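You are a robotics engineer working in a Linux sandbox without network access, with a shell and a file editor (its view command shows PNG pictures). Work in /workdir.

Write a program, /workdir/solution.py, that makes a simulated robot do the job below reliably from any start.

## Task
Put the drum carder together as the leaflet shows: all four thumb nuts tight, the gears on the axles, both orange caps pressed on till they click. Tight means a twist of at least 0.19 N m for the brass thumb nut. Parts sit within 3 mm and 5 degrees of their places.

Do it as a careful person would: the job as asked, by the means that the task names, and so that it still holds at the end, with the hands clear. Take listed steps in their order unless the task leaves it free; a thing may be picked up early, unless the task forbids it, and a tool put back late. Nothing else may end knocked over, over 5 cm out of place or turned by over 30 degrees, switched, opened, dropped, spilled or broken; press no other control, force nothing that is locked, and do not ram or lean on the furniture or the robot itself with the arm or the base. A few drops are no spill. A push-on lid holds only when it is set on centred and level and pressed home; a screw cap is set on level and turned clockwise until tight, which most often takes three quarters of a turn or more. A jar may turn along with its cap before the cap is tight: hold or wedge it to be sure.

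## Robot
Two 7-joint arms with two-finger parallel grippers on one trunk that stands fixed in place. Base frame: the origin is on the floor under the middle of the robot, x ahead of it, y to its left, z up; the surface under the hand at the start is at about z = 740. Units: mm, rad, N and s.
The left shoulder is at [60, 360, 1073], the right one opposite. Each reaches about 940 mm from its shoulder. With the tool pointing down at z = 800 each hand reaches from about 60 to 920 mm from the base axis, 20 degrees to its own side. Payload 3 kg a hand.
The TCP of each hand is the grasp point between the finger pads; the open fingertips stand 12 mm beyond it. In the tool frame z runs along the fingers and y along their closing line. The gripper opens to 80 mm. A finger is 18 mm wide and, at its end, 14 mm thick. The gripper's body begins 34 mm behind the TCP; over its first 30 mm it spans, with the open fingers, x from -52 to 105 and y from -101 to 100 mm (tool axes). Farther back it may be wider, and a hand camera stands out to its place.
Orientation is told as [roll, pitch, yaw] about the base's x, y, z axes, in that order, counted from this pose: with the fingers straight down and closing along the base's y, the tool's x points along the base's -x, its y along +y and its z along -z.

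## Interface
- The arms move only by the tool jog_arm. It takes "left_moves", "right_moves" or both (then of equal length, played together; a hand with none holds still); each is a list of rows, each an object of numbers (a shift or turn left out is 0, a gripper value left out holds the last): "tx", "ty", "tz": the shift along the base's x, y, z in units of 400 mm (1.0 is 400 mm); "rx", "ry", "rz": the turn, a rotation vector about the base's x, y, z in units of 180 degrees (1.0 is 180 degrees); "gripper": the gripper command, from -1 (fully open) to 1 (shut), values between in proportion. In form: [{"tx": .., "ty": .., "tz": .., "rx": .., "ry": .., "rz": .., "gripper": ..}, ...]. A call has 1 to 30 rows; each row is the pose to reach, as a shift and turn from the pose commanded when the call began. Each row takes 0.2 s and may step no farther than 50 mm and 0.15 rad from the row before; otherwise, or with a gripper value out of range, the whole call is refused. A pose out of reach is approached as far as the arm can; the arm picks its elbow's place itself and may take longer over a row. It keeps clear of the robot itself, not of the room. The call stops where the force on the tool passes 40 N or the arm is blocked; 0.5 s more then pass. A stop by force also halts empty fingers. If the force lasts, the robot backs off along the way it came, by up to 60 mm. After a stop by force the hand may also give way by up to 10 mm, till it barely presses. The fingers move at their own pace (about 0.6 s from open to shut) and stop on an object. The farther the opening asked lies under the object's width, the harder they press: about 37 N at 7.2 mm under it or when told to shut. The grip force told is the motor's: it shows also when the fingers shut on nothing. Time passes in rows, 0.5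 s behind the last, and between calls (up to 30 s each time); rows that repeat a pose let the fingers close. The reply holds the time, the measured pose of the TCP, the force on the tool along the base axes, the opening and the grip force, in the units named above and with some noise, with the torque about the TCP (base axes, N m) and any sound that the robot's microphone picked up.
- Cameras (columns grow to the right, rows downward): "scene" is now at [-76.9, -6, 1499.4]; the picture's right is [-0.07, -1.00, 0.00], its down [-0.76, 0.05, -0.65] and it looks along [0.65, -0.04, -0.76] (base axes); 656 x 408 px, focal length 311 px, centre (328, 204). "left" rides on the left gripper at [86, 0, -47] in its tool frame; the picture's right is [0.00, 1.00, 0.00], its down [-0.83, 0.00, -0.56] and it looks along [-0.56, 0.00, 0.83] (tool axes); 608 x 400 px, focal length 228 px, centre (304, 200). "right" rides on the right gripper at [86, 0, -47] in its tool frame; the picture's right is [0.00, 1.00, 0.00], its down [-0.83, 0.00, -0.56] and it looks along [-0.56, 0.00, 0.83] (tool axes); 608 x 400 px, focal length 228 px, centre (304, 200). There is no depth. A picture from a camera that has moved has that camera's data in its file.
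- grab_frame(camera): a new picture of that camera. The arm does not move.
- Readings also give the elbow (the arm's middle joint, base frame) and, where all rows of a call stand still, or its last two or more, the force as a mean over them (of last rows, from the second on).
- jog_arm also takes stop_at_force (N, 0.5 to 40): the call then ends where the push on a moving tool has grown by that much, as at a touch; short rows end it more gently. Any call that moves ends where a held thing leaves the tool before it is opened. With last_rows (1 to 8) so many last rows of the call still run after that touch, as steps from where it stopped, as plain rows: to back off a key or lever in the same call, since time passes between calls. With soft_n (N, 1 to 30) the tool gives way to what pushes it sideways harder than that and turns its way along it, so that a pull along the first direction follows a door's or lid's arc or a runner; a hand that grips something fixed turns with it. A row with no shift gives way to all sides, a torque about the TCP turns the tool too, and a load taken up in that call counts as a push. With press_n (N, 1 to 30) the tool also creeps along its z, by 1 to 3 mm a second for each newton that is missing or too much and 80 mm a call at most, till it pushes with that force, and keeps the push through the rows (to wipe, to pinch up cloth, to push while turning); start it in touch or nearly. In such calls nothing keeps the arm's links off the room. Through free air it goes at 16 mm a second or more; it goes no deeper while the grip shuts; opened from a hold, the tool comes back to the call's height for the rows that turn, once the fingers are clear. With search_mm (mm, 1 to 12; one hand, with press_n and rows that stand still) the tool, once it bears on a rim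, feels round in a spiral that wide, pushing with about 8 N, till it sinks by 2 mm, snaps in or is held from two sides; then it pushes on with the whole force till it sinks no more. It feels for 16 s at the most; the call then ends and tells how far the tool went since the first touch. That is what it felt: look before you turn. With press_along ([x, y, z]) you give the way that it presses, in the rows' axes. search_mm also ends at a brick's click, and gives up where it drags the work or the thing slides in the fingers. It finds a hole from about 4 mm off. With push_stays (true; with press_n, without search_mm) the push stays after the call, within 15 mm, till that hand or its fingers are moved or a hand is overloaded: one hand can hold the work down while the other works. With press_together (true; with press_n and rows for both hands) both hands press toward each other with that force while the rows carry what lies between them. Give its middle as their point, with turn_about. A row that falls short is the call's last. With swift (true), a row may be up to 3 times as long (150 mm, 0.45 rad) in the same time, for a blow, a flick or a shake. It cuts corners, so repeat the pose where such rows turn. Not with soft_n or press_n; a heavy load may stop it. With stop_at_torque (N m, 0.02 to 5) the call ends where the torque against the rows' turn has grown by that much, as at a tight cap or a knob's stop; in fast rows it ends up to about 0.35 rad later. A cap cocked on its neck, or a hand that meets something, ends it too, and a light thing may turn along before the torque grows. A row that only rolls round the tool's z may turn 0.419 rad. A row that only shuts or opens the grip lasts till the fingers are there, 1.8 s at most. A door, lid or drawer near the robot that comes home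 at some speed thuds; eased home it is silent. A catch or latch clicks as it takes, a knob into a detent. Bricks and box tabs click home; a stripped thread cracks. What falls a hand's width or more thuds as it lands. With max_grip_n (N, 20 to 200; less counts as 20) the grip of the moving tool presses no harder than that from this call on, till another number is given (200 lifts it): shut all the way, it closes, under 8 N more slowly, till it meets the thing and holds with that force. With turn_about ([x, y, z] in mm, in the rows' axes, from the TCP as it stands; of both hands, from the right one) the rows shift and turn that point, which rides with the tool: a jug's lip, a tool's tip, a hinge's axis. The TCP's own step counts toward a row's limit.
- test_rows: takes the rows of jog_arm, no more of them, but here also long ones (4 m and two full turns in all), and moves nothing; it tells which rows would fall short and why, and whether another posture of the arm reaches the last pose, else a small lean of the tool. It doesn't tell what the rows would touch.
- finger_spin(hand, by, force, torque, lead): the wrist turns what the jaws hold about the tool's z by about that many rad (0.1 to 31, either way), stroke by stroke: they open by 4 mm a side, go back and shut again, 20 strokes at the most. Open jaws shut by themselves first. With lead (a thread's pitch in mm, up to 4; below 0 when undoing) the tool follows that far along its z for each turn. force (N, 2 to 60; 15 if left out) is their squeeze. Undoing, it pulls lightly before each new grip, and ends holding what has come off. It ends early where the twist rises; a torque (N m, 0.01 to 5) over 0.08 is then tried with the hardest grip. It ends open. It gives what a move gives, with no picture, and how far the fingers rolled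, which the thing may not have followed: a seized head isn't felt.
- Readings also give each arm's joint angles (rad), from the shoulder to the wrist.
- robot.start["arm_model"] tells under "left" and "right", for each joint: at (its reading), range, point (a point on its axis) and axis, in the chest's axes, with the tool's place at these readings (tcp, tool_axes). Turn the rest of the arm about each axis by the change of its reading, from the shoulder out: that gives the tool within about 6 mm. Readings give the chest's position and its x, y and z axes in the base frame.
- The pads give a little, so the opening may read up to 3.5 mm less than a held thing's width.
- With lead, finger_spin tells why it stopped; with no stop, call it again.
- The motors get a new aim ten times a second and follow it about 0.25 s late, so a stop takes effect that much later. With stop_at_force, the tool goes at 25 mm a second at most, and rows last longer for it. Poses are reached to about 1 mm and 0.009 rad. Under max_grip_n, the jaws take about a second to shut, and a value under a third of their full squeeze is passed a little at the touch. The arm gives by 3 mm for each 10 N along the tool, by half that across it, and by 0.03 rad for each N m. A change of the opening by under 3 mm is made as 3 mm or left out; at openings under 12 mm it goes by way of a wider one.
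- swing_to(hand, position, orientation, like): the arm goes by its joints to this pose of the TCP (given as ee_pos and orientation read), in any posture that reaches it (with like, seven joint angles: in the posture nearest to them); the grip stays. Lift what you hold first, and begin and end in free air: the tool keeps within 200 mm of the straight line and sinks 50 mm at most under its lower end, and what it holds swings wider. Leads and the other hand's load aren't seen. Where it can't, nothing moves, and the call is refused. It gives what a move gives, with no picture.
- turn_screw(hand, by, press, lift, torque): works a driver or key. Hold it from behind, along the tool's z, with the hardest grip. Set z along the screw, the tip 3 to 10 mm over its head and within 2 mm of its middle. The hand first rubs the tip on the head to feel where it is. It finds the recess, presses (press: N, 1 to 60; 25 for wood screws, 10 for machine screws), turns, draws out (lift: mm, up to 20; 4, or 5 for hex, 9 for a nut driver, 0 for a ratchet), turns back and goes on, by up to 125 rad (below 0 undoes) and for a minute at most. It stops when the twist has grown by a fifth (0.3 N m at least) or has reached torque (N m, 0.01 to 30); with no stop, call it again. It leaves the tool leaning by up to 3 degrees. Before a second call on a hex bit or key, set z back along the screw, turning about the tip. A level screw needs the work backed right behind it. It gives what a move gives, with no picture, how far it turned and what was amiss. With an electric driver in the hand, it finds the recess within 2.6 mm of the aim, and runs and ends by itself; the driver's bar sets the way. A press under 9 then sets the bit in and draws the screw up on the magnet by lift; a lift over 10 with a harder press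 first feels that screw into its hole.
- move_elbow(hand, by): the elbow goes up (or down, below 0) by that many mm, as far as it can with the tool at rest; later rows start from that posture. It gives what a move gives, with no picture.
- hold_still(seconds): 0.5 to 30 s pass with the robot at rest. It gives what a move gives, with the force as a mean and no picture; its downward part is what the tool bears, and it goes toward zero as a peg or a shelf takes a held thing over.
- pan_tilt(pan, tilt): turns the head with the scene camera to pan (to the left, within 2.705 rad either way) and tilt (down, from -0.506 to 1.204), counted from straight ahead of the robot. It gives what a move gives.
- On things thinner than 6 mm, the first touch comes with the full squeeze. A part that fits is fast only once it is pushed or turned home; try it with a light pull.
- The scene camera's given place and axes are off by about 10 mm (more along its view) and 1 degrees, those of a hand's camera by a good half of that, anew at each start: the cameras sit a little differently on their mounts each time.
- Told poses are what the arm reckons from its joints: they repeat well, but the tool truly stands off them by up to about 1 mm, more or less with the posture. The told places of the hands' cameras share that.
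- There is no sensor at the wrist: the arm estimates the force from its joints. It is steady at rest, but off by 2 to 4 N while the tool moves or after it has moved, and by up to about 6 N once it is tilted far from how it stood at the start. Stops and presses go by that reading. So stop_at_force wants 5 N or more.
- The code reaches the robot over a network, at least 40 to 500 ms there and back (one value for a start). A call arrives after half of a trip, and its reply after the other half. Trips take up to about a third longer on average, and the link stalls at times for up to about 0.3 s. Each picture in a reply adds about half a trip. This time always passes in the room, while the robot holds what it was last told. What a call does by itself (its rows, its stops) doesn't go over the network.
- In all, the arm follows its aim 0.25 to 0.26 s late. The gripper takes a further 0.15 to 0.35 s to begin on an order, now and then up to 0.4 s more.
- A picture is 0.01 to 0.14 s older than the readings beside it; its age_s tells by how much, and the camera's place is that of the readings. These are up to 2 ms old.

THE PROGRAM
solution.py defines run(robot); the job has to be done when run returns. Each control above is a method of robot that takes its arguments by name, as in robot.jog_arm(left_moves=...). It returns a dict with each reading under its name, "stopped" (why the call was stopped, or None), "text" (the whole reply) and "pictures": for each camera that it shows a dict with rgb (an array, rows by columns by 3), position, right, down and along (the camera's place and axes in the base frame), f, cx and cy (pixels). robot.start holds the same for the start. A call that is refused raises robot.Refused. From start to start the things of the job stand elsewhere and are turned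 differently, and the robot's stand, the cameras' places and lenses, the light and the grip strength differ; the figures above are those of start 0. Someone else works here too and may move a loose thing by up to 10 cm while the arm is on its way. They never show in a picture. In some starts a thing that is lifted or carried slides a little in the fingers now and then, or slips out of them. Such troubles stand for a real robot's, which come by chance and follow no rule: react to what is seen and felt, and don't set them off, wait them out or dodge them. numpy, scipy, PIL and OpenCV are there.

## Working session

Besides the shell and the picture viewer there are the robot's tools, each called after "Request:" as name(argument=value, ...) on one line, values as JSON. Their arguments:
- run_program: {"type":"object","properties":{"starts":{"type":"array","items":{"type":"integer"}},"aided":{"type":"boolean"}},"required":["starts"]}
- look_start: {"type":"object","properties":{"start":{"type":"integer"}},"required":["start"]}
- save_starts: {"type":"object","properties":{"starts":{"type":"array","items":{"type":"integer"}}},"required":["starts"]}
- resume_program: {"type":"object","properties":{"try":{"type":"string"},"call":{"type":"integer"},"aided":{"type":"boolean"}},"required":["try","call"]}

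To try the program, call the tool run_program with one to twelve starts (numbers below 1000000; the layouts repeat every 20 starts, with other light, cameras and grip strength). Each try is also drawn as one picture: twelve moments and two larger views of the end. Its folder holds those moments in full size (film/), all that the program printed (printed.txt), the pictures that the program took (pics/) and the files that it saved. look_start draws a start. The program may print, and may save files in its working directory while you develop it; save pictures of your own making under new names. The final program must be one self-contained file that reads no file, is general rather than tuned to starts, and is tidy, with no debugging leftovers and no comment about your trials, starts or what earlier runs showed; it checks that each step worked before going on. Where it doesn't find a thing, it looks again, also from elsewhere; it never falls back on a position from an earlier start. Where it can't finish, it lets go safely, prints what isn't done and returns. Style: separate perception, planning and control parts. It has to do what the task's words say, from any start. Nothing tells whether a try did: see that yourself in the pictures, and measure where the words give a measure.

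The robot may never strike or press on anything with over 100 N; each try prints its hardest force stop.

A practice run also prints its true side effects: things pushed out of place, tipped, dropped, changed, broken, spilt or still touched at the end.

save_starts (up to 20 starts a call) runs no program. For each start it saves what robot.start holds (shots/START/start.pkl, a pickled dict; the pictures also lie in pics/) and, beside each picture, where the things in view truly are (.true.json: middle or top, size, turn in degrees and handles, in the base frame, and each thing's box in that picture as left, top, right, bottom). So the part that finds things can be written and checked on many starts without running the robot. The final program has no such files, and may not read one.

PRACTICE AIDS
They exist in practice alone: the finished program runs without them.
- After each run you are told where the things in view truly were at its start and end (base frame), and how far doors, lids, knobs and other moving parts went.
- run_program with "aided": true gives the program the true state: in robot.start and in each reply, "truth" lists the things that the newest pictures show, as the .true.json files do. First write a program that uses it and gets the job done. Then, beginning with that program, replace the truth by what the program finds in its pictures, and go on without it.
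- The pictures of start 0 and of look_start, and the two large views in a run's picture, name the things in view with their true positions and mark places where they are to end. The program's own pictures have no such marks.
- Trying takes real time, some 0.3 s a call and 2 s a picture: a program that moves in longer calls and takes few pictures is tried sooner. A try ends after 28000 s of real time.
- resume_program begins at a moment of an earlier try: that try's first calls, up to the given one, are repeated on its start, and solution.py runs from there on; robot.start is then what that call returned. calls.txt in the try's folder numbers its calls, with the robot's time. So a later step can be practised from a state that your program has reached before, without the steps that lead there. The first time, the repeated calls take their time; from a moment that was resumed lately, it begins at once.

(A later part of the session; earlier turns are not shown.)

```bash
cd /workdir; cat dev/src/i_skills.py
```

```text
# =====================================================================================
# Control: the skills that the job is made of
# =====================================================================================

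# Where the left hand looks from at first: x, y, yaw and pitch. The right hand does the mirror image.
SURVEY = [(380, 380, -10, 20), (520, 300, -60, 15), (600, 160, -130, 10), (500, 60, -175, 0),
          (470, -60, -90, 10), (380, 60, -15, 0), (480, 120, 50, 20), (470, 220, -20, 35)]
HIGH = 990.0                    # a height at which the hands are clear of everything on the table
STAND_OFF = 45.0
TOUCH_N, HARDEST_PUSH_N, FULL_SQUEEZE_N = 6.0, 35.0, 200

Stroke = collections.namedtuple("Stroke", "degrees pace squeeze")
RUN_DOWN = Stroke(2 * SPIN_SWING, 0.3, 20)
PULLS = [Stroke(degrees, 0.05, FULL_SQUEEZE_N) for degrees in (44, 36, 28)]
THREAD_PITCH, STRONGEST_TWIST, FREE_NUT_TWIST = 1.0, 0.75, 0.07


class Skills:
    def __init__(self, link, scene):
        self.link, self.scene = link, scene
        self.arms = {side: Arm(link, side) for side in MIRROR}

    # ---- getting about

    def fly(self, arm, end):
        """Goes to a high pose by the joints, which keeps the elbow up, or in a straight line if that is refused."""
        if arm.aim[2, 3] < HIGH - 20:
            arm.move(arm.reach.drawn_in(raised(arm.aim, HIGH - arm.aim[2, 3])), rest=0)
        try:
            arm.swing(end)
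        except Setback:
            arm.move(*[arm.reach.drawn_in(T) for T in arm.reach.sweep(arm.aim, end)])
            if arm.askew:
                arm.swing(arm.aim)

    def travel(self, arm, end, width=None):
        """Goes to a pose in free air. A load is kept as low as the things on the way allow."""
        distance, degrees = gap(arm.aim, end)
        above = arm.reach.drawn_in(raised(end, max(0, HIGH - end[2, 3])))
        if arm.askew or not arm.load and (distance > 250 or degrees > 65):
            self.fly(arm, above)
        around, span = Obstacles(self.scene), max(arm.width, width or 0)
        legs = route(arm.reach, arm.aim, end, around, span, arm.burden, self.arms[other(arm.side)].tool)
        if legs is None:
            raise Setback(f"the {arm.side} hand has no safe way")
        up, across, down = legs
        if gap(arm.aim, up[0])[0] > 1:
            arm.go(*up)
        if not arm.move(*across, width=width) and not arm.is_at(across[-1]):
            arm.aim = arm.tool
            self.fly(arm, above)
            arm.go(*across[-1:])
        if not arm.is_at(across[-1]):
            raise Setback(f"the {arm.side} hand was stopped on its way")
        if gap(arm.aim, end)[0] > 1:
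            tight = around.room_for_hand(paced(arm.aim, down, 15), span, arm.burden) < 6
            arm.go(*down, **(dict(step=5, stop_at_force=12) if tight else dict(step=30)))

    def park(self, arm):
        if not arm.is_at(PARKED[arm.side]) or arm.askew:
            self.fly(arm, PARKED[arm.side])

    def take_over(self, side):
        """The arm of that side, with the other one out of its way."""
        self.park(self.arms[other(side)])
        return self.arms[side]

    def withdraw(self, arm):
        arm.move(backed(arm.aim, 12), step=6, rest=0)
        arm.move(arm.reach.drawn_in(backed(arm.aim, STAND_OFF - 12)), step=20)

    # ---- looking

    def survey(self, side, offset=(0, 0, 0)):
        arm, sign, views = self.take_over(side), MIRROR[side], []
        arm.grip(80)
        for x, y, yaw, pitch in SURVEY:
            self.fly(arm, arm.reach.drawn_in(moved(downward((x, sign * y, HIGH), sign * yaw, pitch), offset)))
            views.append(arm.look())
        return views

    def look_from(self, arm, poses, width=None):
        views = []
        for T in poses:
            self.travel(arm, T, width)
            views.append(arm.look())
        return views

    def look_about(self, arm, T, width=None, heights=(55, 90, 130)):
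        """Pictures from two sides of a pose, the nearer side first."""
        poses = outlooks(arm.reach, T, Obstacles(self.scene), width or arm.width, arm.burden, heights)[:2]
        return self.look_from(arm, sorted(poses, key=lambda P: gap(P, arm.aim)[0]), width)

    def look_over(self, point):
        """Pictures of the table about a point, taken by the nearer hand."""
        arm = self.take_over(min(MIRROR, key=lambda side: np.linalg.norm(self.arms[side].reach.shoulder - point)))
        return self.look_from(arm, viewpoints(arm.reach, point, Obstacles(self.scene)), 80)

    def find_carder(self, views):
        """Measures the carder from the pictures. Returns whether it stands about where it stood."""
        before = self.scene.carder
        if not self.scene.follow_carder(views):
            raise Setback("the carder is not made out")
        distance, degrees = gap(before, self.scene.carder)
        return distance < 6 and degrees < 3

    # ---- taking a part

    def close_in(self, arm, *poses):
        """Moves in under a light touch. One that comes at the very end is only backed off from."""
        if arm.move(*poses, step=5, stop_at_force=10):
            if not arm.is_at(poses[-1], 4):
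                raise Setback("the hand met something")
            arm.move(backed(arm.aim, 1.5))
        elif not arm.is_at(poses[-1], 2.5):
            arm.go(poses[-1], step=5, stop_at_force=10)

    def take(self, arm, pick, hold):
        part = pick.part
        grasp = inverse(part.pose) @ pick.pose @ hold.tool
        views = self.look_about(arm, part.pose @ grasp, pick.opening)
        for last_look in (False, True):
            before = part.pose
            if last_look:
                views += self.look_from(arm, [backed(part.pose @ grasp, STAND_OFF)], pick.opening)
            if views and not (self.scene.follow(part, views) and part.kind.alike(before, part.pose, 6, 8)):
                raise Setback(f"the {part.kind.name} is not where it was")
        tool = part.pose @ grasp
        try:
            self.close_in(arm, backed(tool, STAND_OFF - 12), tool)
            arm.grip(0)
            self.check_grip(arm, part, hold, tool)
        except Setback:
            arm.grip(pick.opening)
            self.withdraw(arm)
            raise

    def check_grip(self, arm, part, hold, tool):
        """Makes the part the arm's load if the opening shows that it is in the fingers. tool is where they were to be."""
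        if not -7 < arm.width - hold.width < 2.5:
            raise Setback(f"the fingers missed the {part.kind.name}")
        planned = inverse(hold.tool)
        in_hand = twisted(planned, twist_between(planned, inverse(arm.tool) @ tool @ planned) * [1, 0, 1, 0, 1, 0])
        arm.load, part.pose = Load(part, in_hand, hold.width, arm.look()), None

    def lift(self, arm):
        arm.go(raised(arm.aim, 20), step=7, rest=0)
        arm.go(arm.reach.drawn_in(raised(arm.aim, 40)), step=20)

    def check_load(self, arm, views):
        """Follows a part that slides in the fingers. Returns whether it lies about as it lay."""
        load, before = arm.load, arm.load.pose
        slide = slide_in_hand(load.part.kind, load.pose, load.picture, views)
        if slide is not None:
            load.pose, load.picture = slide @ load.pose, views[-1]
        distance, degrees = gap(before, load.pose)
        return distance < 4 and degrees < 5

    # ---- putting a part on

    def size_up(self, arm, put):
        """Brings the load before its goal and measures both. Returns whether the plan still stands."""
        goal, load = put.goal, arm.load

        def hover():
            return goal.pose(goal.entry + 12) @ inverse(load.pose)

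        lowest = apply(goal.pose(goal.entry + 12), load.part.kind.shape.points)[:, 2].min()
        clear = raised(hover(), max(0.0, self.scene.carder[2, 3] + STUD_TOP + 12 - lowest) if goal.seat else 20)
        views = self.look_about(arm, clear, heights=(15, 45, 80))
        for last_look in (False, True):
            if last_look:
                views += self.look_from(arm, [hover()])
            if views:
                steady = self.check_load(arm, views[-1:] if last_look else views)
                for view in views:
                    view.carried = [(load.part.kind.shape, view.tool @ load.pose)]
                if goal.seat:
                    steady &= self.find_carder(views)
                    goal.frame = self.scene.carder
                if not steady:
                    return False
        if goal.way == FRONT:
            goal.frame = goal.frame @ shift(x=self.scene.axle_shift(goal.seat, views))
        return True

    def still_out(self, arm, goal):
        """How far the load has yet to go."""
        return ((arm.tool @ arm.load.pose)[:3, 3] - goal.pose()[:3, 3]) @ goal.outward

    def line_up(self, arm, goal):
        """Creeps up to where the load meets the carder, making up for the arm's errors on the way."""
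        arm.go(goal.pose(goal.entry + 8) @ inverse(arm.load.pose), step=4)
        for before, out in ((8, 5), (5, 2)):
            error = goal.pose(goal.entry + before)[:3, 3] - (arm.tool @ arm.load.pose)[:3, 3]
            arm.move(moved(arm.aim, 0.6 * error - (before - out) * goal.outward), step=2, rest=0)

    def edge_in(self, arm, goal, out):
        """Moves the load in under a light touch till it is so far out. Returns how far out it is then."""
        arm.move(moved(arm.aim, (out - self.still_out(arm, goal)) * goal.outward), step=3, stop_at_force=TOUCH_N)
        return self.still_out(arm, goal)

    def find_way(self, arm, goal, attempt):
        """Frees a load that has caught. At an axle's tip it is wriggled first, as a soft arm lets it sag."""
        kind = arm.load.part.kind
        if goal.way == FRONT and attempt < 2 and self.still_out(arm, goal) > kind.entry - 6:
            arm.wriggle(-goal.outward, TOUCH_N)
        else:
            arm.feel_in(-goal.outward, 5 if goal.way == FRONT else 10)
        aside = np.cross((arm.tool @ arm.load.pose)[:3, 3] - goal.pose()[:3, 3], goal.outward)
        if goal.seat and np.linalg.norm(aside) > 6:
            raise Setback(f"the {kind.name} has gone beside its seat")

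    def slide_in(self, arm, put):
        """Slides the load in, and feels for the way where it catches. Returns whether it is in."""
        goal, start = put.goal, arm.tool
        for attempt in range(4):
            if self.edge_in(arm, goal, put.short or -3) > put.short + 3.5:
                self.find_way(arm, goal, attempt)
            if self.still_out(arm, goal) < put.short + 3.5:
                return True
            if gap(start, arm.tool)[1] > 2.5:
                break
        return False

    def snap_on(self, arm, goal):
        """Starts a cap on its axle and pushes it on in small steps till it clicks."""
        clicks, unloaded = self.link.clicks, arm.force

        def push():
            return abs((arm.force - unloaded) @ goal.outward)

        for attempt in range(3):
            if self.edge_in(arm, goal, -2) < CAP.entry - 4:
                break
            self.find_way(arm, goal, attempt)
        for _ in range(14):
            if (self.link.clicks > clicks or push() > HARDEST_PUSH_N or self.still_out(arm, goal) < -14
                    or arm.move(moved(arm.aim, -2 * goal.outward))):
                break
        arm.move(moved(arm.aim, 0.25 * push() * goal.outward))
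        if self.link.clicks == clicks:
            raise Setback("the cap did not click")

    def let_go(self, arm):
        load, arm.load = arm.load, None
        load.part.pose = arm.tool @ load.pose
        arm.grip(load.width + 2 * LET_GO_GAP)
        self.withdraw(arm)

    @contextlib.contextmanager
    def backstop(self, arm, x):
        """Stands a hand's fingers behind the rear rail for as long as the other one pushes."""
        if x is None:
            yield
            return
        measured = self.scene.carder
        try:
            above = [arm.reach.drawn_in(raised(backstop_pose(measured, x, 25), 65)), raised(backstop_pose(measured, x, 7), 50)]
            if not self.find_carder(self.look_from(arm, above, BACKSTOP_OPENING)):
                raise Setback("the carder was moved")
            arm.go(backstop_pose(self.scene.carder, x, 7), step=5, stop_at_force=10)
            arm.go(backstop_pose(self.scene.carder, x), step=2)
            yield
        finally:
            arm.move(moved(arm.aim, 7 * measured[:3, 1]), step=4, rest=0)
            arm.move(arm.reach.drawn_in(raised(arm.aim, 70)), step=20)
            self.park(arm)

    def draw_off(self, arm, seat):
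        """Draws the load off its studs or its axle."""
        kind = arm.load.part.kind
        goal = Goal(self.scene.carder, shift(*seat), kind.entry, kind.way)
        arm.move(moved(arm.aim, (kind.entry + 12 - self.still_out(arm, goal)) * goal.outward), step=5)

    def put_on(self, arm, put, half_on):
        """Puts the load on its goal and lets go. One that sticks is left for a new hold if it is well on, else drawn off."""
        goal, kind = put.goal, arm.load.part.kind
        with self.backstop(self.arms[other(arm.side)], put.backstop):
            try:
                if not half_on:
                    self.line_up(arm, goal)
                if kind is CAP and goal.seat:
                    self.snap_on(arm, goal)
                elif not self.slide_in(arm, put) and (half_on or self.still_out(arm, goal) > goal.entry - 15):
                    raise Setback(f"the {kind.name} does not go on")
            except Setback:
                if arm.load and goal.seat:
                    self.draw_off(arm, goal.seat)
                elif arm.load:
                    self.lift(arm)
                raise
            self.let_go(arm)

    def inspect(self, arm, part, goal):
        """Looks where a part has come to rest after it was let go."""
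        released, part.last_seen = part.pose, part.pose[:3, 3]
        views = [arm.look()] + self.look_about(arm, arm.aim, heights=(15, 45, 80))
        if goal.seat is None:
            part.pose = goal.pose()
            self.scene.follow(part, views)
            return
        self.find_carder(views)
        released = self.scene.carder @ inverse(goal.frame) @ released
        goal.frame = self.scene.carder
        found, rating = self.scene.trace(part, [goal.pose(), released], views)
        if rating < CERTAIN:
            outs = np.arange(6 - 2.5 * part.kind.thread, goal.entry, 6)
            found, rating = self.scene.trace(part, [found] + [goal.pose(out) for out in outs], views)
        part.pose = found if rating > SURE else None

    # ---- tightening a nut

    def tighten(self, arm, part, seat, tool):
        """Screws a nut down its stud. tool is where the hand stands when the nut is down."""
        local = inverse(self.scene.carder) @ tool
        views = self.look_about(arm, tool, SPIN_OPENING) + self.look_from(arm, [raised(tool, STAND_OFF)], SPIN_OPENING)
        if not self.find_carder(views):
            raise Setback("the carder was moved")
        if not (self.scene.follow(part, views) and self.scene.half_on(part)):
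            raise Setback("the nut is not on its stud")
        tool, out = self.scene.carder @ local, self.scene.half_on(part)[1]
        try:
            self.close_in(arm, raised(tool, STAND_OFF - 10), raised(tool, max(0.0, out - 1)))
            self.turn_till_tight(arm, tool, out)
        finally:
            arm.move(arm.aim, width=SPIN_OPENING, max_grip_n=FULL_SQUEEZE_N)
            self.withdraw(arm)

    def stroke(self, arm, tool, stroke):
        """Takes a new hold on a nut and turns it on by one stroke."""
        arm.regrip(tool @ turn(EZ, -stroke.degrees / 2), SPIN_OPENING - 5, stroke.squeeze)
        if not 21 < arm.width < 27.5:
            raise Setback("the fingers missed the nut")
        sunk = raised(tool, -THREAD_PITCH * stroke.degrees / 360)
        arm.twist(sunk @ turn(EZ, stroke.degrees / 2), stroke.pace, STRONGEST_TWIST)

    def pull_tight(self, arm, tool):
        """Turns a nut with the hardest grip. Returns whether it withstands that, so that the fingers slide on it.

        The arm's reading is only true at rest, so what counts is the twist that lets up when the fingers open."""
        twists = []
        for stroke in PULLS:
            self.stroke(arm, tool, stroke)
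            wound_up = arm.torque
            arm.grip(SPIN_OPENING - 5)
            twists.append((arm.torque - wound_up) @ tool[:3, 2])
        return np.mean(twists) > FREE_NUT_TWIST

    def turn_till_tight(self, arm, tool, out):
        """Runs a nut down with quick, light strokes, by a little more than it stands out, and then pulls it tight."""
        advance = THREAD_PITCH * RUN_DOWN.degrees / 360
        for _ in range(4):
            for left in np.arange(max(out, 0) + THREAD_PITCH / 2, 0, -advance):
                self.stroke(arm, raised(tool, max(0.0, left - 1.5)), RUN_DOWN)
            if self.pull_tight(arm, tool):
                return
            out = THREAD_PITCH / 2
        raise Setback("the nut does not come tight")
```

```bash
cd /workdir; cat dev/src/j_job.py dev/src/h_control.py
```

```text
# =====================================================================================
# The job, in the leaflet's order
# =====================================================================================

SEATED_MM = 2.5
PATIENCE_S = 3300.0


class Job:
    def __init__(self, robot):
        self.scene = Scene()
        self.skills = Skills(Link(robot), self.scene)
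        self.planner = Planner(self.scene, {side: arm.reach for side, arm in self.skills.arms.items()})
        self.searches = 0

    def get_bearings(self):
        """Calibrates both cameras and finds the kit, looking from new places till that has worked."""
        views, calibrated = {side: [] for side in MIRROR}, set()
        for offset in ((0, 0, 0), (60, 0, 30), (-20, 50, 60)):
            for side in ("right", "left"):
                views[side] += self.skills.survey(side, offset)
                if side not in calibrated and calibrate(self.skills.arms[side].camera, views[side]):
                    calibrated.add(side)
            both = views["left"] + views["right"]
            if len(calibrated) == 2 and (self.scene.board is not None or self.scene.find_board(both)):
                self.scene.take_stock(both)
                if self.scene.carder is not None:
                    return
        raise Setback("the kit is not made out")

    def find_again(self, part):
        """Looks for a lost part about the place where it was last, then all over the table."""
        if part.last_seen is not None:
            views = self.skills.look_over(part.last_seen)
            if views and self.scene.search([part], views, part.last_seen[:2] + np.array([[-200], [200]]), thorough=True):
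                return
        self.searches += 1
        offset = (40 * (self.searches % 3 - 1), 30 * (-1) ** self.searches, 0)
        views = self.skills.survey("right", offset) + self.skills.survey("left", offset)
        self.scene.follow_carder(views)
        if not self.scene.search([part], views, thorough=True):
            raise Setback(f"a {part.kind.name} is not found")

    def deliver(self, arm, put, half_on=False):
        """Gets the load on to a seat or, failing that, down on the board. Returns the goal that it came to."""
        part = arm.load.part
        for attempt in range(7):
            try:
                if put and (half_on or self.skills.size_up(arm, put)):
                    self.skills.put_on(arm, put, half_on)
                    return put.goal
            except Setback:
                if arm.load is None:
                    raise
                self.planner.failures.append((arm.side, put.goal.pose() @ arm.load.hold.tool))
            seats = self.planner.seat_goals(part.kind) if put and put.goal.seat and attempt < 3 else []
            half_on, put = False, (self.planner.placing(arm.side, part, arm.load.hold, seats)
                                   or self.planner.placing(arm.side, part, arm.load.hold, self.planner.spare_goals(part)))
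        raise Setback(f"the {part.kind.name} can't be put down")

    def carry_out(self, plan, lifted=True):
        arm, part = self.skills.take_over(plan.side), plan.pick.part
        half_on = self.scene.half_on(part)
        try:
            self.skills.take(arm, plan.pick, plan.hold)
        except Setback:
            self.planner.failures.append((plan.side, plan.pick.pose @ plan.hold.tool))
            raise
        try:
            if lifted and half_on:
                self.skills.draw_off(arm, half_on[0])
            if lifted:
                self.skills.lift(arm)
        except Setback:
            if arm.load is None:
                raise
        goal = self.deliver(arm, plan.put, half_on=not lifted)
        self.skills.inspect(arm, part, goal)
        if not part.kind.thread:
            self.note_if_seated(part)

    def make_room_for(self, nut):
        """Moves a nut away from the carder while a hand still gets at it."""
        plan, _ = self.planner.relay(nut)
        if plan:
            self.carry_out(plan)

    def note_if_seated(self, part):
        seat, out = self.scene.half_on(part) or (None, np.inf)
        if out < SEATED_MM:
            self.scene.mount(part, seat)

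    def screw_down(self, part, seat):
        found = self.planner.spinning(seat)
        if found is None:
            raise Setback("no hand can turn the nut")
        side, tool = found
        arm = self.skills.take_over(side)
        try:
            self.skills.tighten(arm, part, seat, tool)
        except Setback:
            self.planner.failures.append(found)
            raise
        part.pose = self.scene.carder @ shift(*seat)
        self.skills.inspect(arm, part, Goal(self.scene.carder, shift(*seat), NUT.entry, seat=seat))
        self.note_if_seated(part)

    def advance(self, kind):
        """Does the next thing that the parts of a kind need."""
        for part in self.scene.loose(kind):
            if part.pose is None:
                return self.find_again(part)
        for part in self.scene.loose(kind):
            seat, out = self.scene.half_on(part) or (None, None)
            if seat and kind.thread and out < kind.thread + 3.5:
                return self.screw_down(part, seat)
            if seat and out < SEATED_MM and kind is not CAP:
                return self.scene.mount(part, seat)
            plan = seat and self.planner.homing(part, seat, out)
            if plan:
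                return self.carry_out(plan, lifted=False)
        plan = self.planner.next_move(self.scene.loose(kind))
        if plan:
            return self.carry_out(plan)
        for part in self.scene.loose(kind):
            part.pose, part.last_seen = None, part.pose[:3, 3]
        raise Setback(f"no way is found to take the {kind.name}")

    def persist(self, step, wanting, tries):
        """Repeats a step while something is wanting. Returns the last setback, if there was one."""
        trouble = None
        for _ in range(tries):
            if wanting() and self.skills.link.state["time"] > PATIENCE_S:
                raise trouble or Setback("the job takes too long")
            try:
                if wanting():
                    step()
            except Setback as setback:
                trouble = setback
                self.empty_hands()
        return trouble

    def assemble(self):
        self.get_bearings()
        for nut in self.scene.loose(NUT):
            self.persist(lambda: self.make_room_for(nut),
                         lambda: nut.pose is not None and hemmed_in(nut.pose, Obstacles(self.scene, foreseen=True, wanted=nut)), 2)
        for kind in STEPS:
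            trouble = self.persist(lambda: self.advance(kind), lambda: self.scene.loose(kind), 8 + 4 * len(kind.seats))
            if self.scene.loose(kind):
                raise trouble or Setback(f"the {kind.name} does not stay in its seat")

    def empty_hands(self):
        """Sets down what a hand still holds, right where it is."""
        for arm in self.skills.arms.values():
            with contextlib.suppress(Setback):
                if arm.load:
                    part = arm.load.part
                    arm.move(raised(arm.aim, TABLE_Z - arm.aim[2, 3]), step=5, stop_at_force=TOUCH_N)
                    self.skills.let_go(arm)
                    part.pose, part.last_seen = None, part.pose[:3, 3]

    def clear_hands(self):
        self.empty_hands()
        for arm in self.skills.arms.values():
            with contextlib.suppress(Setback):
                self.skills.park(arm)


def run(robot):
    job = Job(robot)
    try:
        job.assemble()
    except Setback as setback:
        print(f"Stopped: {setback}.")
    finally:
        job.clear_hands()
    missing = [part.kind.name for part in job.scene.parts if not part.seat]
    print("Not on the carder: " + ", ".join(missing) + "." if missing else "The drum carder is put together.")


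# =====================================================================================
# Control: one arm with its gripper and camera
# =====================================================================================

class Setback(Exception):
    """A step did not work out. The job goes on from what a new look shows."""


class Link:
    """The robot, its latest readings and the number of clicks that it has heard."""

    def __init__(self, robot):
        self.robot, self.state, self.clicks = robot, robot.start, 0

    def act(self, control, **arguments):
        """Calls a control. Returns why it stopped early, or None."""
        try:
            self.state = getattr(self.robot, control)(**arguments)
        except self.robot.Refused as refusal:
            raise Setback(f"{control} was refused: {refusal}") from None
        self.clicks += bool(re.search(r"heard:.*(snap|click)", self.state["text"]))
        return self.state["stopped"]


def as_row(origin, T, width):
    twist = twist_between(origin, T) / np.r_[400, 400, 400, np.pi, np.pi, np.pi]
    row = dict(zip(("tx", "ty", "tz", "rx", "ry", "rz"), map(float, twist)))
    if width is not None:
        row["gripper"] = float(np.clip(1 - width / 40, -1, 1))
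    return row


@dataclass(eq=False)
class Load:
    """A part in the fingers, with its pose in the tool frame and a picture of it at that pose."""
    part: Part
    pose: np.ndarray
    width: float
    picture: View

    @property
    def hold(self):
        return Hold(inverse(self.pose), self.width)


class Arm:
    ROWS_PER_CALL = 22

    def __init__(self, link, side):
        self.link, self.side, self.camera, self.load = link, side, Camera(), None
        chest = pose(link.state["chest position"], nearest_rotation(np.array(link.state["chest axes"]).T))
        self.reach = Reach(link.state["arm_model"][side], chest)
        self.aim = self.tool

    def reading(self, name):
        return self.link.state[f"{self.side}_{name}"]

    @property
    def tool(self):
        return pose(self.reading("ee_pos"), Rotation.from_euler("xyz", self.reading("orientation")).as_matrix() @ TOOL_DOWN)

    @property
    def width(self):
        return self.reading("width")

    @property
    def force(self):
        return np.array(self.reading("force"), float)

    @property
    def torque(self):
        return np.array(self.reading("torque"), float)

    @property
    def burden(self):
        """The held part's shape and its pose in the tool frame, or None."""
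        return self.load and (self.load.part.kind.shape, self.load.pose)

    @property
    def askew(self):
        """Whether the arm has wound itself out of the posture that the plans reckon with."""
        angles = self.reading("joint angles")
        return abs(angles[2]) > 0.6 or abs(angles[4]) > 2.1 or abs(angles[6] - self.reach.posture(self.tool)[2]) > 1.0

    def is_at(self, T, mm=6.0):
        distance, degrees = gap(T, self.tool)
        return distance < mm and degrees < 3

    def play(self, rows, **options):
        """Plays rows, each a pose and an opening or None, in one call. Returns why it stopped early, or None."""
        moves = [as_row(self.aim, T, width) for T, width in rows]
        stopped = self.link.act("jog_arm", **{f"{self.side}_moves": moves}, **options)
        astray = "press_n" in options or "out of reach" in self.link.state["text"] or gap(rows[-1][0], self.tool)[0] > 12
        self.aim = self.tool if stopped or astray else rows[-1][0]
        if stopped and "left the tool" in stopped:
            self.link.act("hold_still", seconds=2.0)
        self.notice_loss()
        return stopped

    def move(self, *poses, step=45.0, rest=1, width=None, **options):
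        """Goes through the poses as far as it can. Returns why it was stopped, or None."""
        while poses:
            rows = paced(self.aim, poses, step)
            rows, poses = rows[:self.ROWS_PER_CALL], rows[self.ROWS_PER_CALL:]
            stopped = self.play([(T, width) for T in rows + rows[-1:] * (0 if poses else rest)], **options)
            if stopped or not self.is_at(rows[-1], 15):
                return stopped
        return None

    def notice_loss(self):
        if self.load and self.width < self.load.width / 2:
            part, self.load = self.load.part, None
            part.last_seen = self.tool[:3, 3]
            raise Setback(f"the {part.kind.name} slipped out of the fingers")

    def go(self, *poses, **options):
        """A move that has to arrive."""
        stopped = self.move(*poses, **options)
        if not stopped and options.get("rest", 1) and not self.is_at(poses[-1], 2.5):
            self.aim = self.tool
            stopped = self.move(poses[-1], **options)
        if stopped or not self.is_at(poses[-1]):
            self.aim = self.tool
            raise Setback(stopped or f"the {self.side} hand fell short")

    def swing(self, T):
        """Goes to a pose in free air by the joints, ending in a posture with the elbow up."""
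        orientation = Rotation.from_matrix(T[:3, :3] @ TOOL_DOWN).as_euler("xyz")
        self.link.act("swing_to", hand=self.side, position=T[:3, 3].tolist(), orientation=orientation.tolist(),
                      like=self.reach.joints(T).tolist())
        self.aim = T if self.is_at(T) else self.tool

    def grip(self, width):
        self.move(self.aim, width=width)

    def feel_in(self, direction, force):
        """Presses along a direction and feels round in a spiral till the held part sinks in."""
        self.move(self.aim, rest=2, press_n=force, search_mm=3, press_along=direction.tolist())

    def wriggle(self, direction, force):
        """Creeps along a level direction in a widening spiral, holding the load's weight, till the push has grown."""
        aside, shares = np.cross(EZ, direction), np.linspace(0, 1, 29)[1:]
        spiral = 2.2 * np.sqrt(shares) * np.exp(5.5j * np.pi * np.sqrt(shares))
        self.play([(moved(self.aim, z.real * aside + z.imag * EZ + 1.5 * share * direction), None)
                   for z, share in zip(spiral, shares)], stop_at_force=force)

    def regrip(self, T, opening, squeeze):
        """Opens the fingers, rolls to a pose about their axis and shuts them again with so many newtons."""
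        rolls_only = angle(self.aim[:3, 2], T[:3, 2]) < 0.01 and gap(self.aim, T)[0] < 0.7
        way = [self.aim] + paced(self.aim, [T], 2, 0.4 if rolls_only else 0.14) + [T]
        if self.play([(P, opening) for P in way] + [(T, 0)], max_grip_n=squeeze):
            raise Setback("the fingers met something")

    def twist(self, T, pace, torque):
        """Rolls on to a pose by so many radians a row, unless that takes more than the torque."""
        self.play([(P, None) for P in paced(self.aim, [T], 2, pace)], stop_at_torque=torque)

    def look(self):
        view = View(self.link.robot.grab_frame(camera=self.side)["pictures"][self.side], self.camera, self.width)
        if self.load:
            view.carried = [(self.load.part.kind.shape, view.tool @ self.load.pose)]
        return view
```

```bash
cd /workdir; for r in 508 512 519; do echo "=== $r"; grep -n -E "== |SETBACK|stopped:|END|MOUNTED (gear|cap|.*gear)|carder False" runs/037_start$r/log.txt | grep -v "it sank" | cut -c1-140 | sed -n '/gear/,$p' | head -50; done
```

```text
=== 508
352: 1835.4 #934  == crank gear
370: 1929.0 #972  MOUNTED crank gear (18.0, -59, 56.5)
371: 1929.0 #972  == white gear
385: 1976.6 #1006 MOUNTED white gear (-51.0, -59, 56.5)
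386: 1976.6 #1006 == axle cap
410: 2052.6 #1059 == axle cap
414: 2059.2 #1063 !! SETBACK in take : the axle cap is not where it was
415: 2059.2 #1063 == axle cap
434: 2127.2 #1106 == axle cap
457: 2178.4 #1137 !! SETBACK in snap_on : the cap did not click
466: 2194.8 #1148    carder False [0. 0. 0. 0.] s0.36 v 296 
467: 2194.8 #1148 !! SETBACK in size_up : the carder is not made out
471: 2200.7 #1152    carder False [0. 0. 0. 0.] s0.32 v 298 
472: 2200.7 #1152 !! SETBACK in size_up : the carder is not made out
480: 2209.6 #1157 !! SETBACK in go : the left hand fell short
503: 2289.2 #1181 == axle cap
506: 2300.7 #1184    stopped: stopped in row 5 (left hand): the force on the tool passed its limit at 40 N (the readings are from after the 
507: 2300.7 #1184 !! SETBACK in travel : the left hand was stopped on its way
508: 2300.7 #1184 == axle cap
514: 2326.3 #1200    carder False [0. 0. 0. 0.] s0.47 v 310 
515: 2326.3 #1200 !! SETBACK in size_up : the carder is not made out
517: 2332.1 #1204    carder False [0. 0. 0. 0.] s0.46 v 312 
518: 2332.1 #1204 !! SETBACK in size_up : the carder is not made out
520: 2337.8 #1208    carder False [0. 0. 0. 0.] s0.47 v 314 
521: 2337.8 #1208 !! SETBACK in size_up : the carder is not made out
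523: 2343.6 #1212    carder False [0. 0. 0. 0.] s0.47 v 316 
524: 2343.6 #1212 !! SETBACK in size_up : the carder is not made out
533: 2368.6 #1230 == axle cap
539: 2398.4 #1247    carder False [0. 0. 0. 0.] s0.46 v 328 
540: 2398.4 #1247 !! SETBACK in size_up : the carder is not made out
545: 2417.5 #1257    carder False [0. 0. 0. 0.] s0.49 v 332 cpu 3
546: 2417.5 #1257 !! SETBACK in size_up : the carder is not made out
549: 2430.1 #1263    carder False [0. 0. 0. 0.] s0.42 v 334 cpu 4
550: 2430.1 #1263 !! SETBACK in size_up : the carder is not made out
552: 2438.7 #1264    stopped: stopped in row 13 (left hand): the force on the tool passed its limit at 44 N (the readings are from after the
553: 2438.7 #1264 !! SETBACK in travel : the left hand was stopped on its way
563: 2463.6 #1284 == axle cap
568: 2477.6 #1290 !! SETBACK in take : the axle cap is not where it was
569: 2477.6 #1290 == axle cap
574: 2490.3 #1296 !! SETBACK in take : the axle cap is not where it was
575: 2490.3 #1296 == axle cap
581: 2518.7 #1313    carder False [0. 0. 0. 0.] s0.46 v 350 cpu 3
582: 2518.7 #1313 !! SETBACK in size_up : the carder is not made out
585: 2531.5 #1319    carder False [0. 0. 0. 0.] s0.42 v 352 cpu 4
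586: 2531.5 #1319 !! SETBACK in size_up : the carder is not made out
589: 2545.9 #1325    carder False [0. 0. 0. 0.] s0.49 v 354 cpu 3
590: 2545.9 #1325 !! SETBACK in size_up : the carder is not made out
594: 2563.8 #1334 !! SETBACK in go : the left hand fell short
596: 2565.9 #1335    stopped: stopped in row 3 (left hand): the force on the tool passed its limit at 41 N (the readings are from after the 
597: 2565.9 #1335 !! SETBACK in travel : the left hand was stopped on its way
=== 512
365: 1627.9 #910  == crank gear
380: 1682.8 #945  MOUNTED crank gear (18.0, -59, 56.5)
381: 1682.8 #945  == white gear
388: 1704.6 #960     stopped: stopped in row 2 (left hand): the held thing left the tool; the commanded pose is now the measured one
390: 1707.2 #961  !! SETBACK in move : the white gear slipped out of the fingers
391: 1707.2 #961  == white gear
397: 1721.6 #972  == white gear
411: 1768.6 #1006 MOUNTED white gear (-51.0, -59, 56.5)
412: 1768.6 #1006 == axle cap
433: 1833.8 #1053 == axle cap
456: 1878.9 #1084 !! SETBACK in snap_on : the cap did not click
462: 1891.3 #1093    carder False [0. 0. 0. 0.] s0.41 v 274 
463: 1891.3 #1093 !! SETBACK in size_up : the carder is not made out
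468: 1896.2 #1097    carder False [0. 0. 0. 0.] s0.43 v 276 
469: 1896.2 #1097 !! SETBACK in size_up : the carder is not made out
475: 1901.3 #1101    carder False [0. 0. 0. 0.] s0.46 v 278 
476: 1901.3 #1101 !! SETBACK in size_up : the carder is not made out
489: 1925.4 #1120 == axle cap
494: 1938.0 #1126 !! SETBACK in take : the axle cap is not where it was
495: 1938.0 #1126 == axle cap
500: 1953.6 #1136 == axle cap
505: 1969.8 #1142 !! SETBACK in take : the axle cap is not where it was
506: 1969.8 #1142 == axle cap
513: 1996.9 #1161    carder False [0. 0. 0. 0.] s0.48 v 298 
514: 1996.9 #1161 !! SETBACK in size_up : the carder is not made out
516: 2001.9 #1165    carder False [0. 0. 0. 0.] s0.47 v 300 
517: 2001.9 #1165 !! SETBACK in size_up : the carder is not made out
519: 2006.9 #1169    carder False [0. 0. 0. 0.] s0.46 v 302 
520: 2006.9 #1169 !! SETBACK in size_up : the carder is not made out
522: 2011.7 #1173    carder False [0. 0. 0. 0.] s0.47 v 304 
523: 2011.7 #1173 !! SETBACK in size_up : the carder is not made out
532: 2034.0 #1191 == axle cap
535: 2045.9 #1196    stopped: stopped in row 3 (left hand): the force on the tool passed its limit at 40 N (the readings are from after the 
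536: 2045.9 #1196 !! SETBACK in travel : the left hand was stopped on its way
537: 2045.9 #1196 == axle cap
540: 2054.5 #1199    stopped: stopped in row 5 (left hand): the force on the tool passed its limit at 40 N (the readings are from after the 
541: 2054.5 #1199 !! SETBACK in travel : the left hand was stopped on its way
542: 2054.5 #1199 == axle cap
545: 2063.2 #1202    stopped: stopped in row 5 (left hand): the force on the tool passed its limit at 40 N (the readings are from after the 
546: 2063.2 #1202 !! SETBACK in travel : the left hand was stopped on its way
547: 2063.2 #1202 == axle cap
550: 2071.9 #1205    stopped: stopped in row 5 (left hand): the force on the tool passed its limit at 40 N (the readings are from after the 
551: 2071.9 #1205 !! SETBACK in travel : the left hand was stopped on its way
552: 2071.9 #1205 == axle cap
555: 2080.8 #1208    stopped: stopped in row 5 (left hand): the force on the tool passed its limit at 40 N (the readings are from after the 
556: 2080.8 #1208 !! SETBACK in travel : the left hand was stopped on its way
557: 2080.8 #1208 == axle cap
560: 2089.5 #1211    stopped: stopped in row 5 (left hand): the force on the tool passed its limit at 40 N (the readings are from after the 
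561: 2089.5 #1211 !! SETBACK in travel : the left hand was stopped on its way
562: 2089.5 #1211 == axle cap
=== 519
300: 1540.0 #834  == crank gear
314: 1595.9 #869  MOUNTED crank gear (18.0, -59, 56.5)
315: 1595.9 #869  == white gear
328: 1636.1 #902  MOUNTED white gear (-51.0, -59, 56.5)
329: 1636.1 #902  == axle cap
372: 1748.8 #967  == axle cap
393: 1811.7 #1012 == axle cap
419: 1861.8 #1046 !! SETBACK in snap_on : the cap did not click
431: 1879.8 #1060    carder False [0. 0. 0. 0.] s0.39 v 263 
432: 1879.8 #1060 !! SETBACK in size_up : the carder is not made out
437: 1885.1 #1064    carder False [0. 0. 0. 0.] s0.39 v 265 
438: 1885.1 #1064 !! SETBACK in size_up : the carder is not made out
466: 1978.3 #1084 !! SETBACK in put_on : the axle cap does not go on
493: 2062.1 #1103 !! SETBACK in put_on : the axle cap does not go on
520: 2146.6 #1122 !! SETBACK in put_on : the axle cap does not go on
547: 2230.6 #1141 !! SETBACK in put_on : the axle cap does not go on
549: 2230.6 #1141 !! SETBACK in carry_out : the axle cap can't be put down
553: 2238.1 #1145 == axle cap
558: 2254.6 #1155 == axle cap
563: 2271.4 #1161 !! SETBACK in take : the axle cap is not where it was
564: 2271.4 #1161 == axle cap
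569: 2286.9 #1171 == axle cap
579: 2317.9 #1186    stopped: stopped in row 4 (left hand): the held thing left the tool; the commanded pose is now the measured one
581: 2320.5 #1187 !! SETBACK in move : the axle cap slipped out of the fingers
582: 2320.5 #1187 == axle cap
587: 2333.9 #1196 == axle cap
596: 2363.4 #1211    carder False [0. 0. 0. 0.] s0.42 v 301 
597: 2363.4 #1211 !! SETBACK in size_up : the carder is not made out
601: 2368.8 #1215    carder False [0. 0. 0. 0.] s0.45 v 303 
602: 2368.8 #1215 !! SETBACK in size_up : the carder is not made out
606: 2374.2 #1219    carder False [0. 0. 0. 0.] s0.45 v 305 
607: 2374.2 #1219 !! SETBACK in size_up : the carder is not made out
612: 2379.7 #1223    carder False [0. 0. 0. 0.] s0.45 v 307 
613: 2379.7 #1223 !! SETBACK in size_up : the carder is not made out
625: 2406.3 #1242 == axle cap
634: 2441.2 #1264    carder False [0. 0. 0. 0.] s0.43 v 321 
635: 2441.2 #1264 !! SETBACK in size_up : the carder is not made out
637: 2446.5 #1268    carder False [0. 0. 0. 0.] s0.44 v 323 
638: 2446.5 #1268 !! SETBACK in size_up : the carder is not made out
640: 2452.0 #1272    carder False [0. 0. 0. 0.] s0.43 v 325 
641: 2452.0 #1272 !! SETBACK in size_up : the carder is not made out
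650: 2474.6 #1290 == axle cap
655: 2487.2 #1296 !! SETBACK in take : the axle cap is not where it was
656: 2487.2 #1296 == axle cap
661: 2498.4 #1302 !! SETBACK in take : the axle cap is not where it was
662: 2498.4 #1302 == axle cap
667: 2510.5 #1308 !! SETBACK in take : the axle cap is not where it was
668: 2510.5 #1308 == axle cap
673: 2521.2 #1314 !! SETBACK in take : the axle cap is not where it was
674: 2521.2 #1314 == axle cap
```

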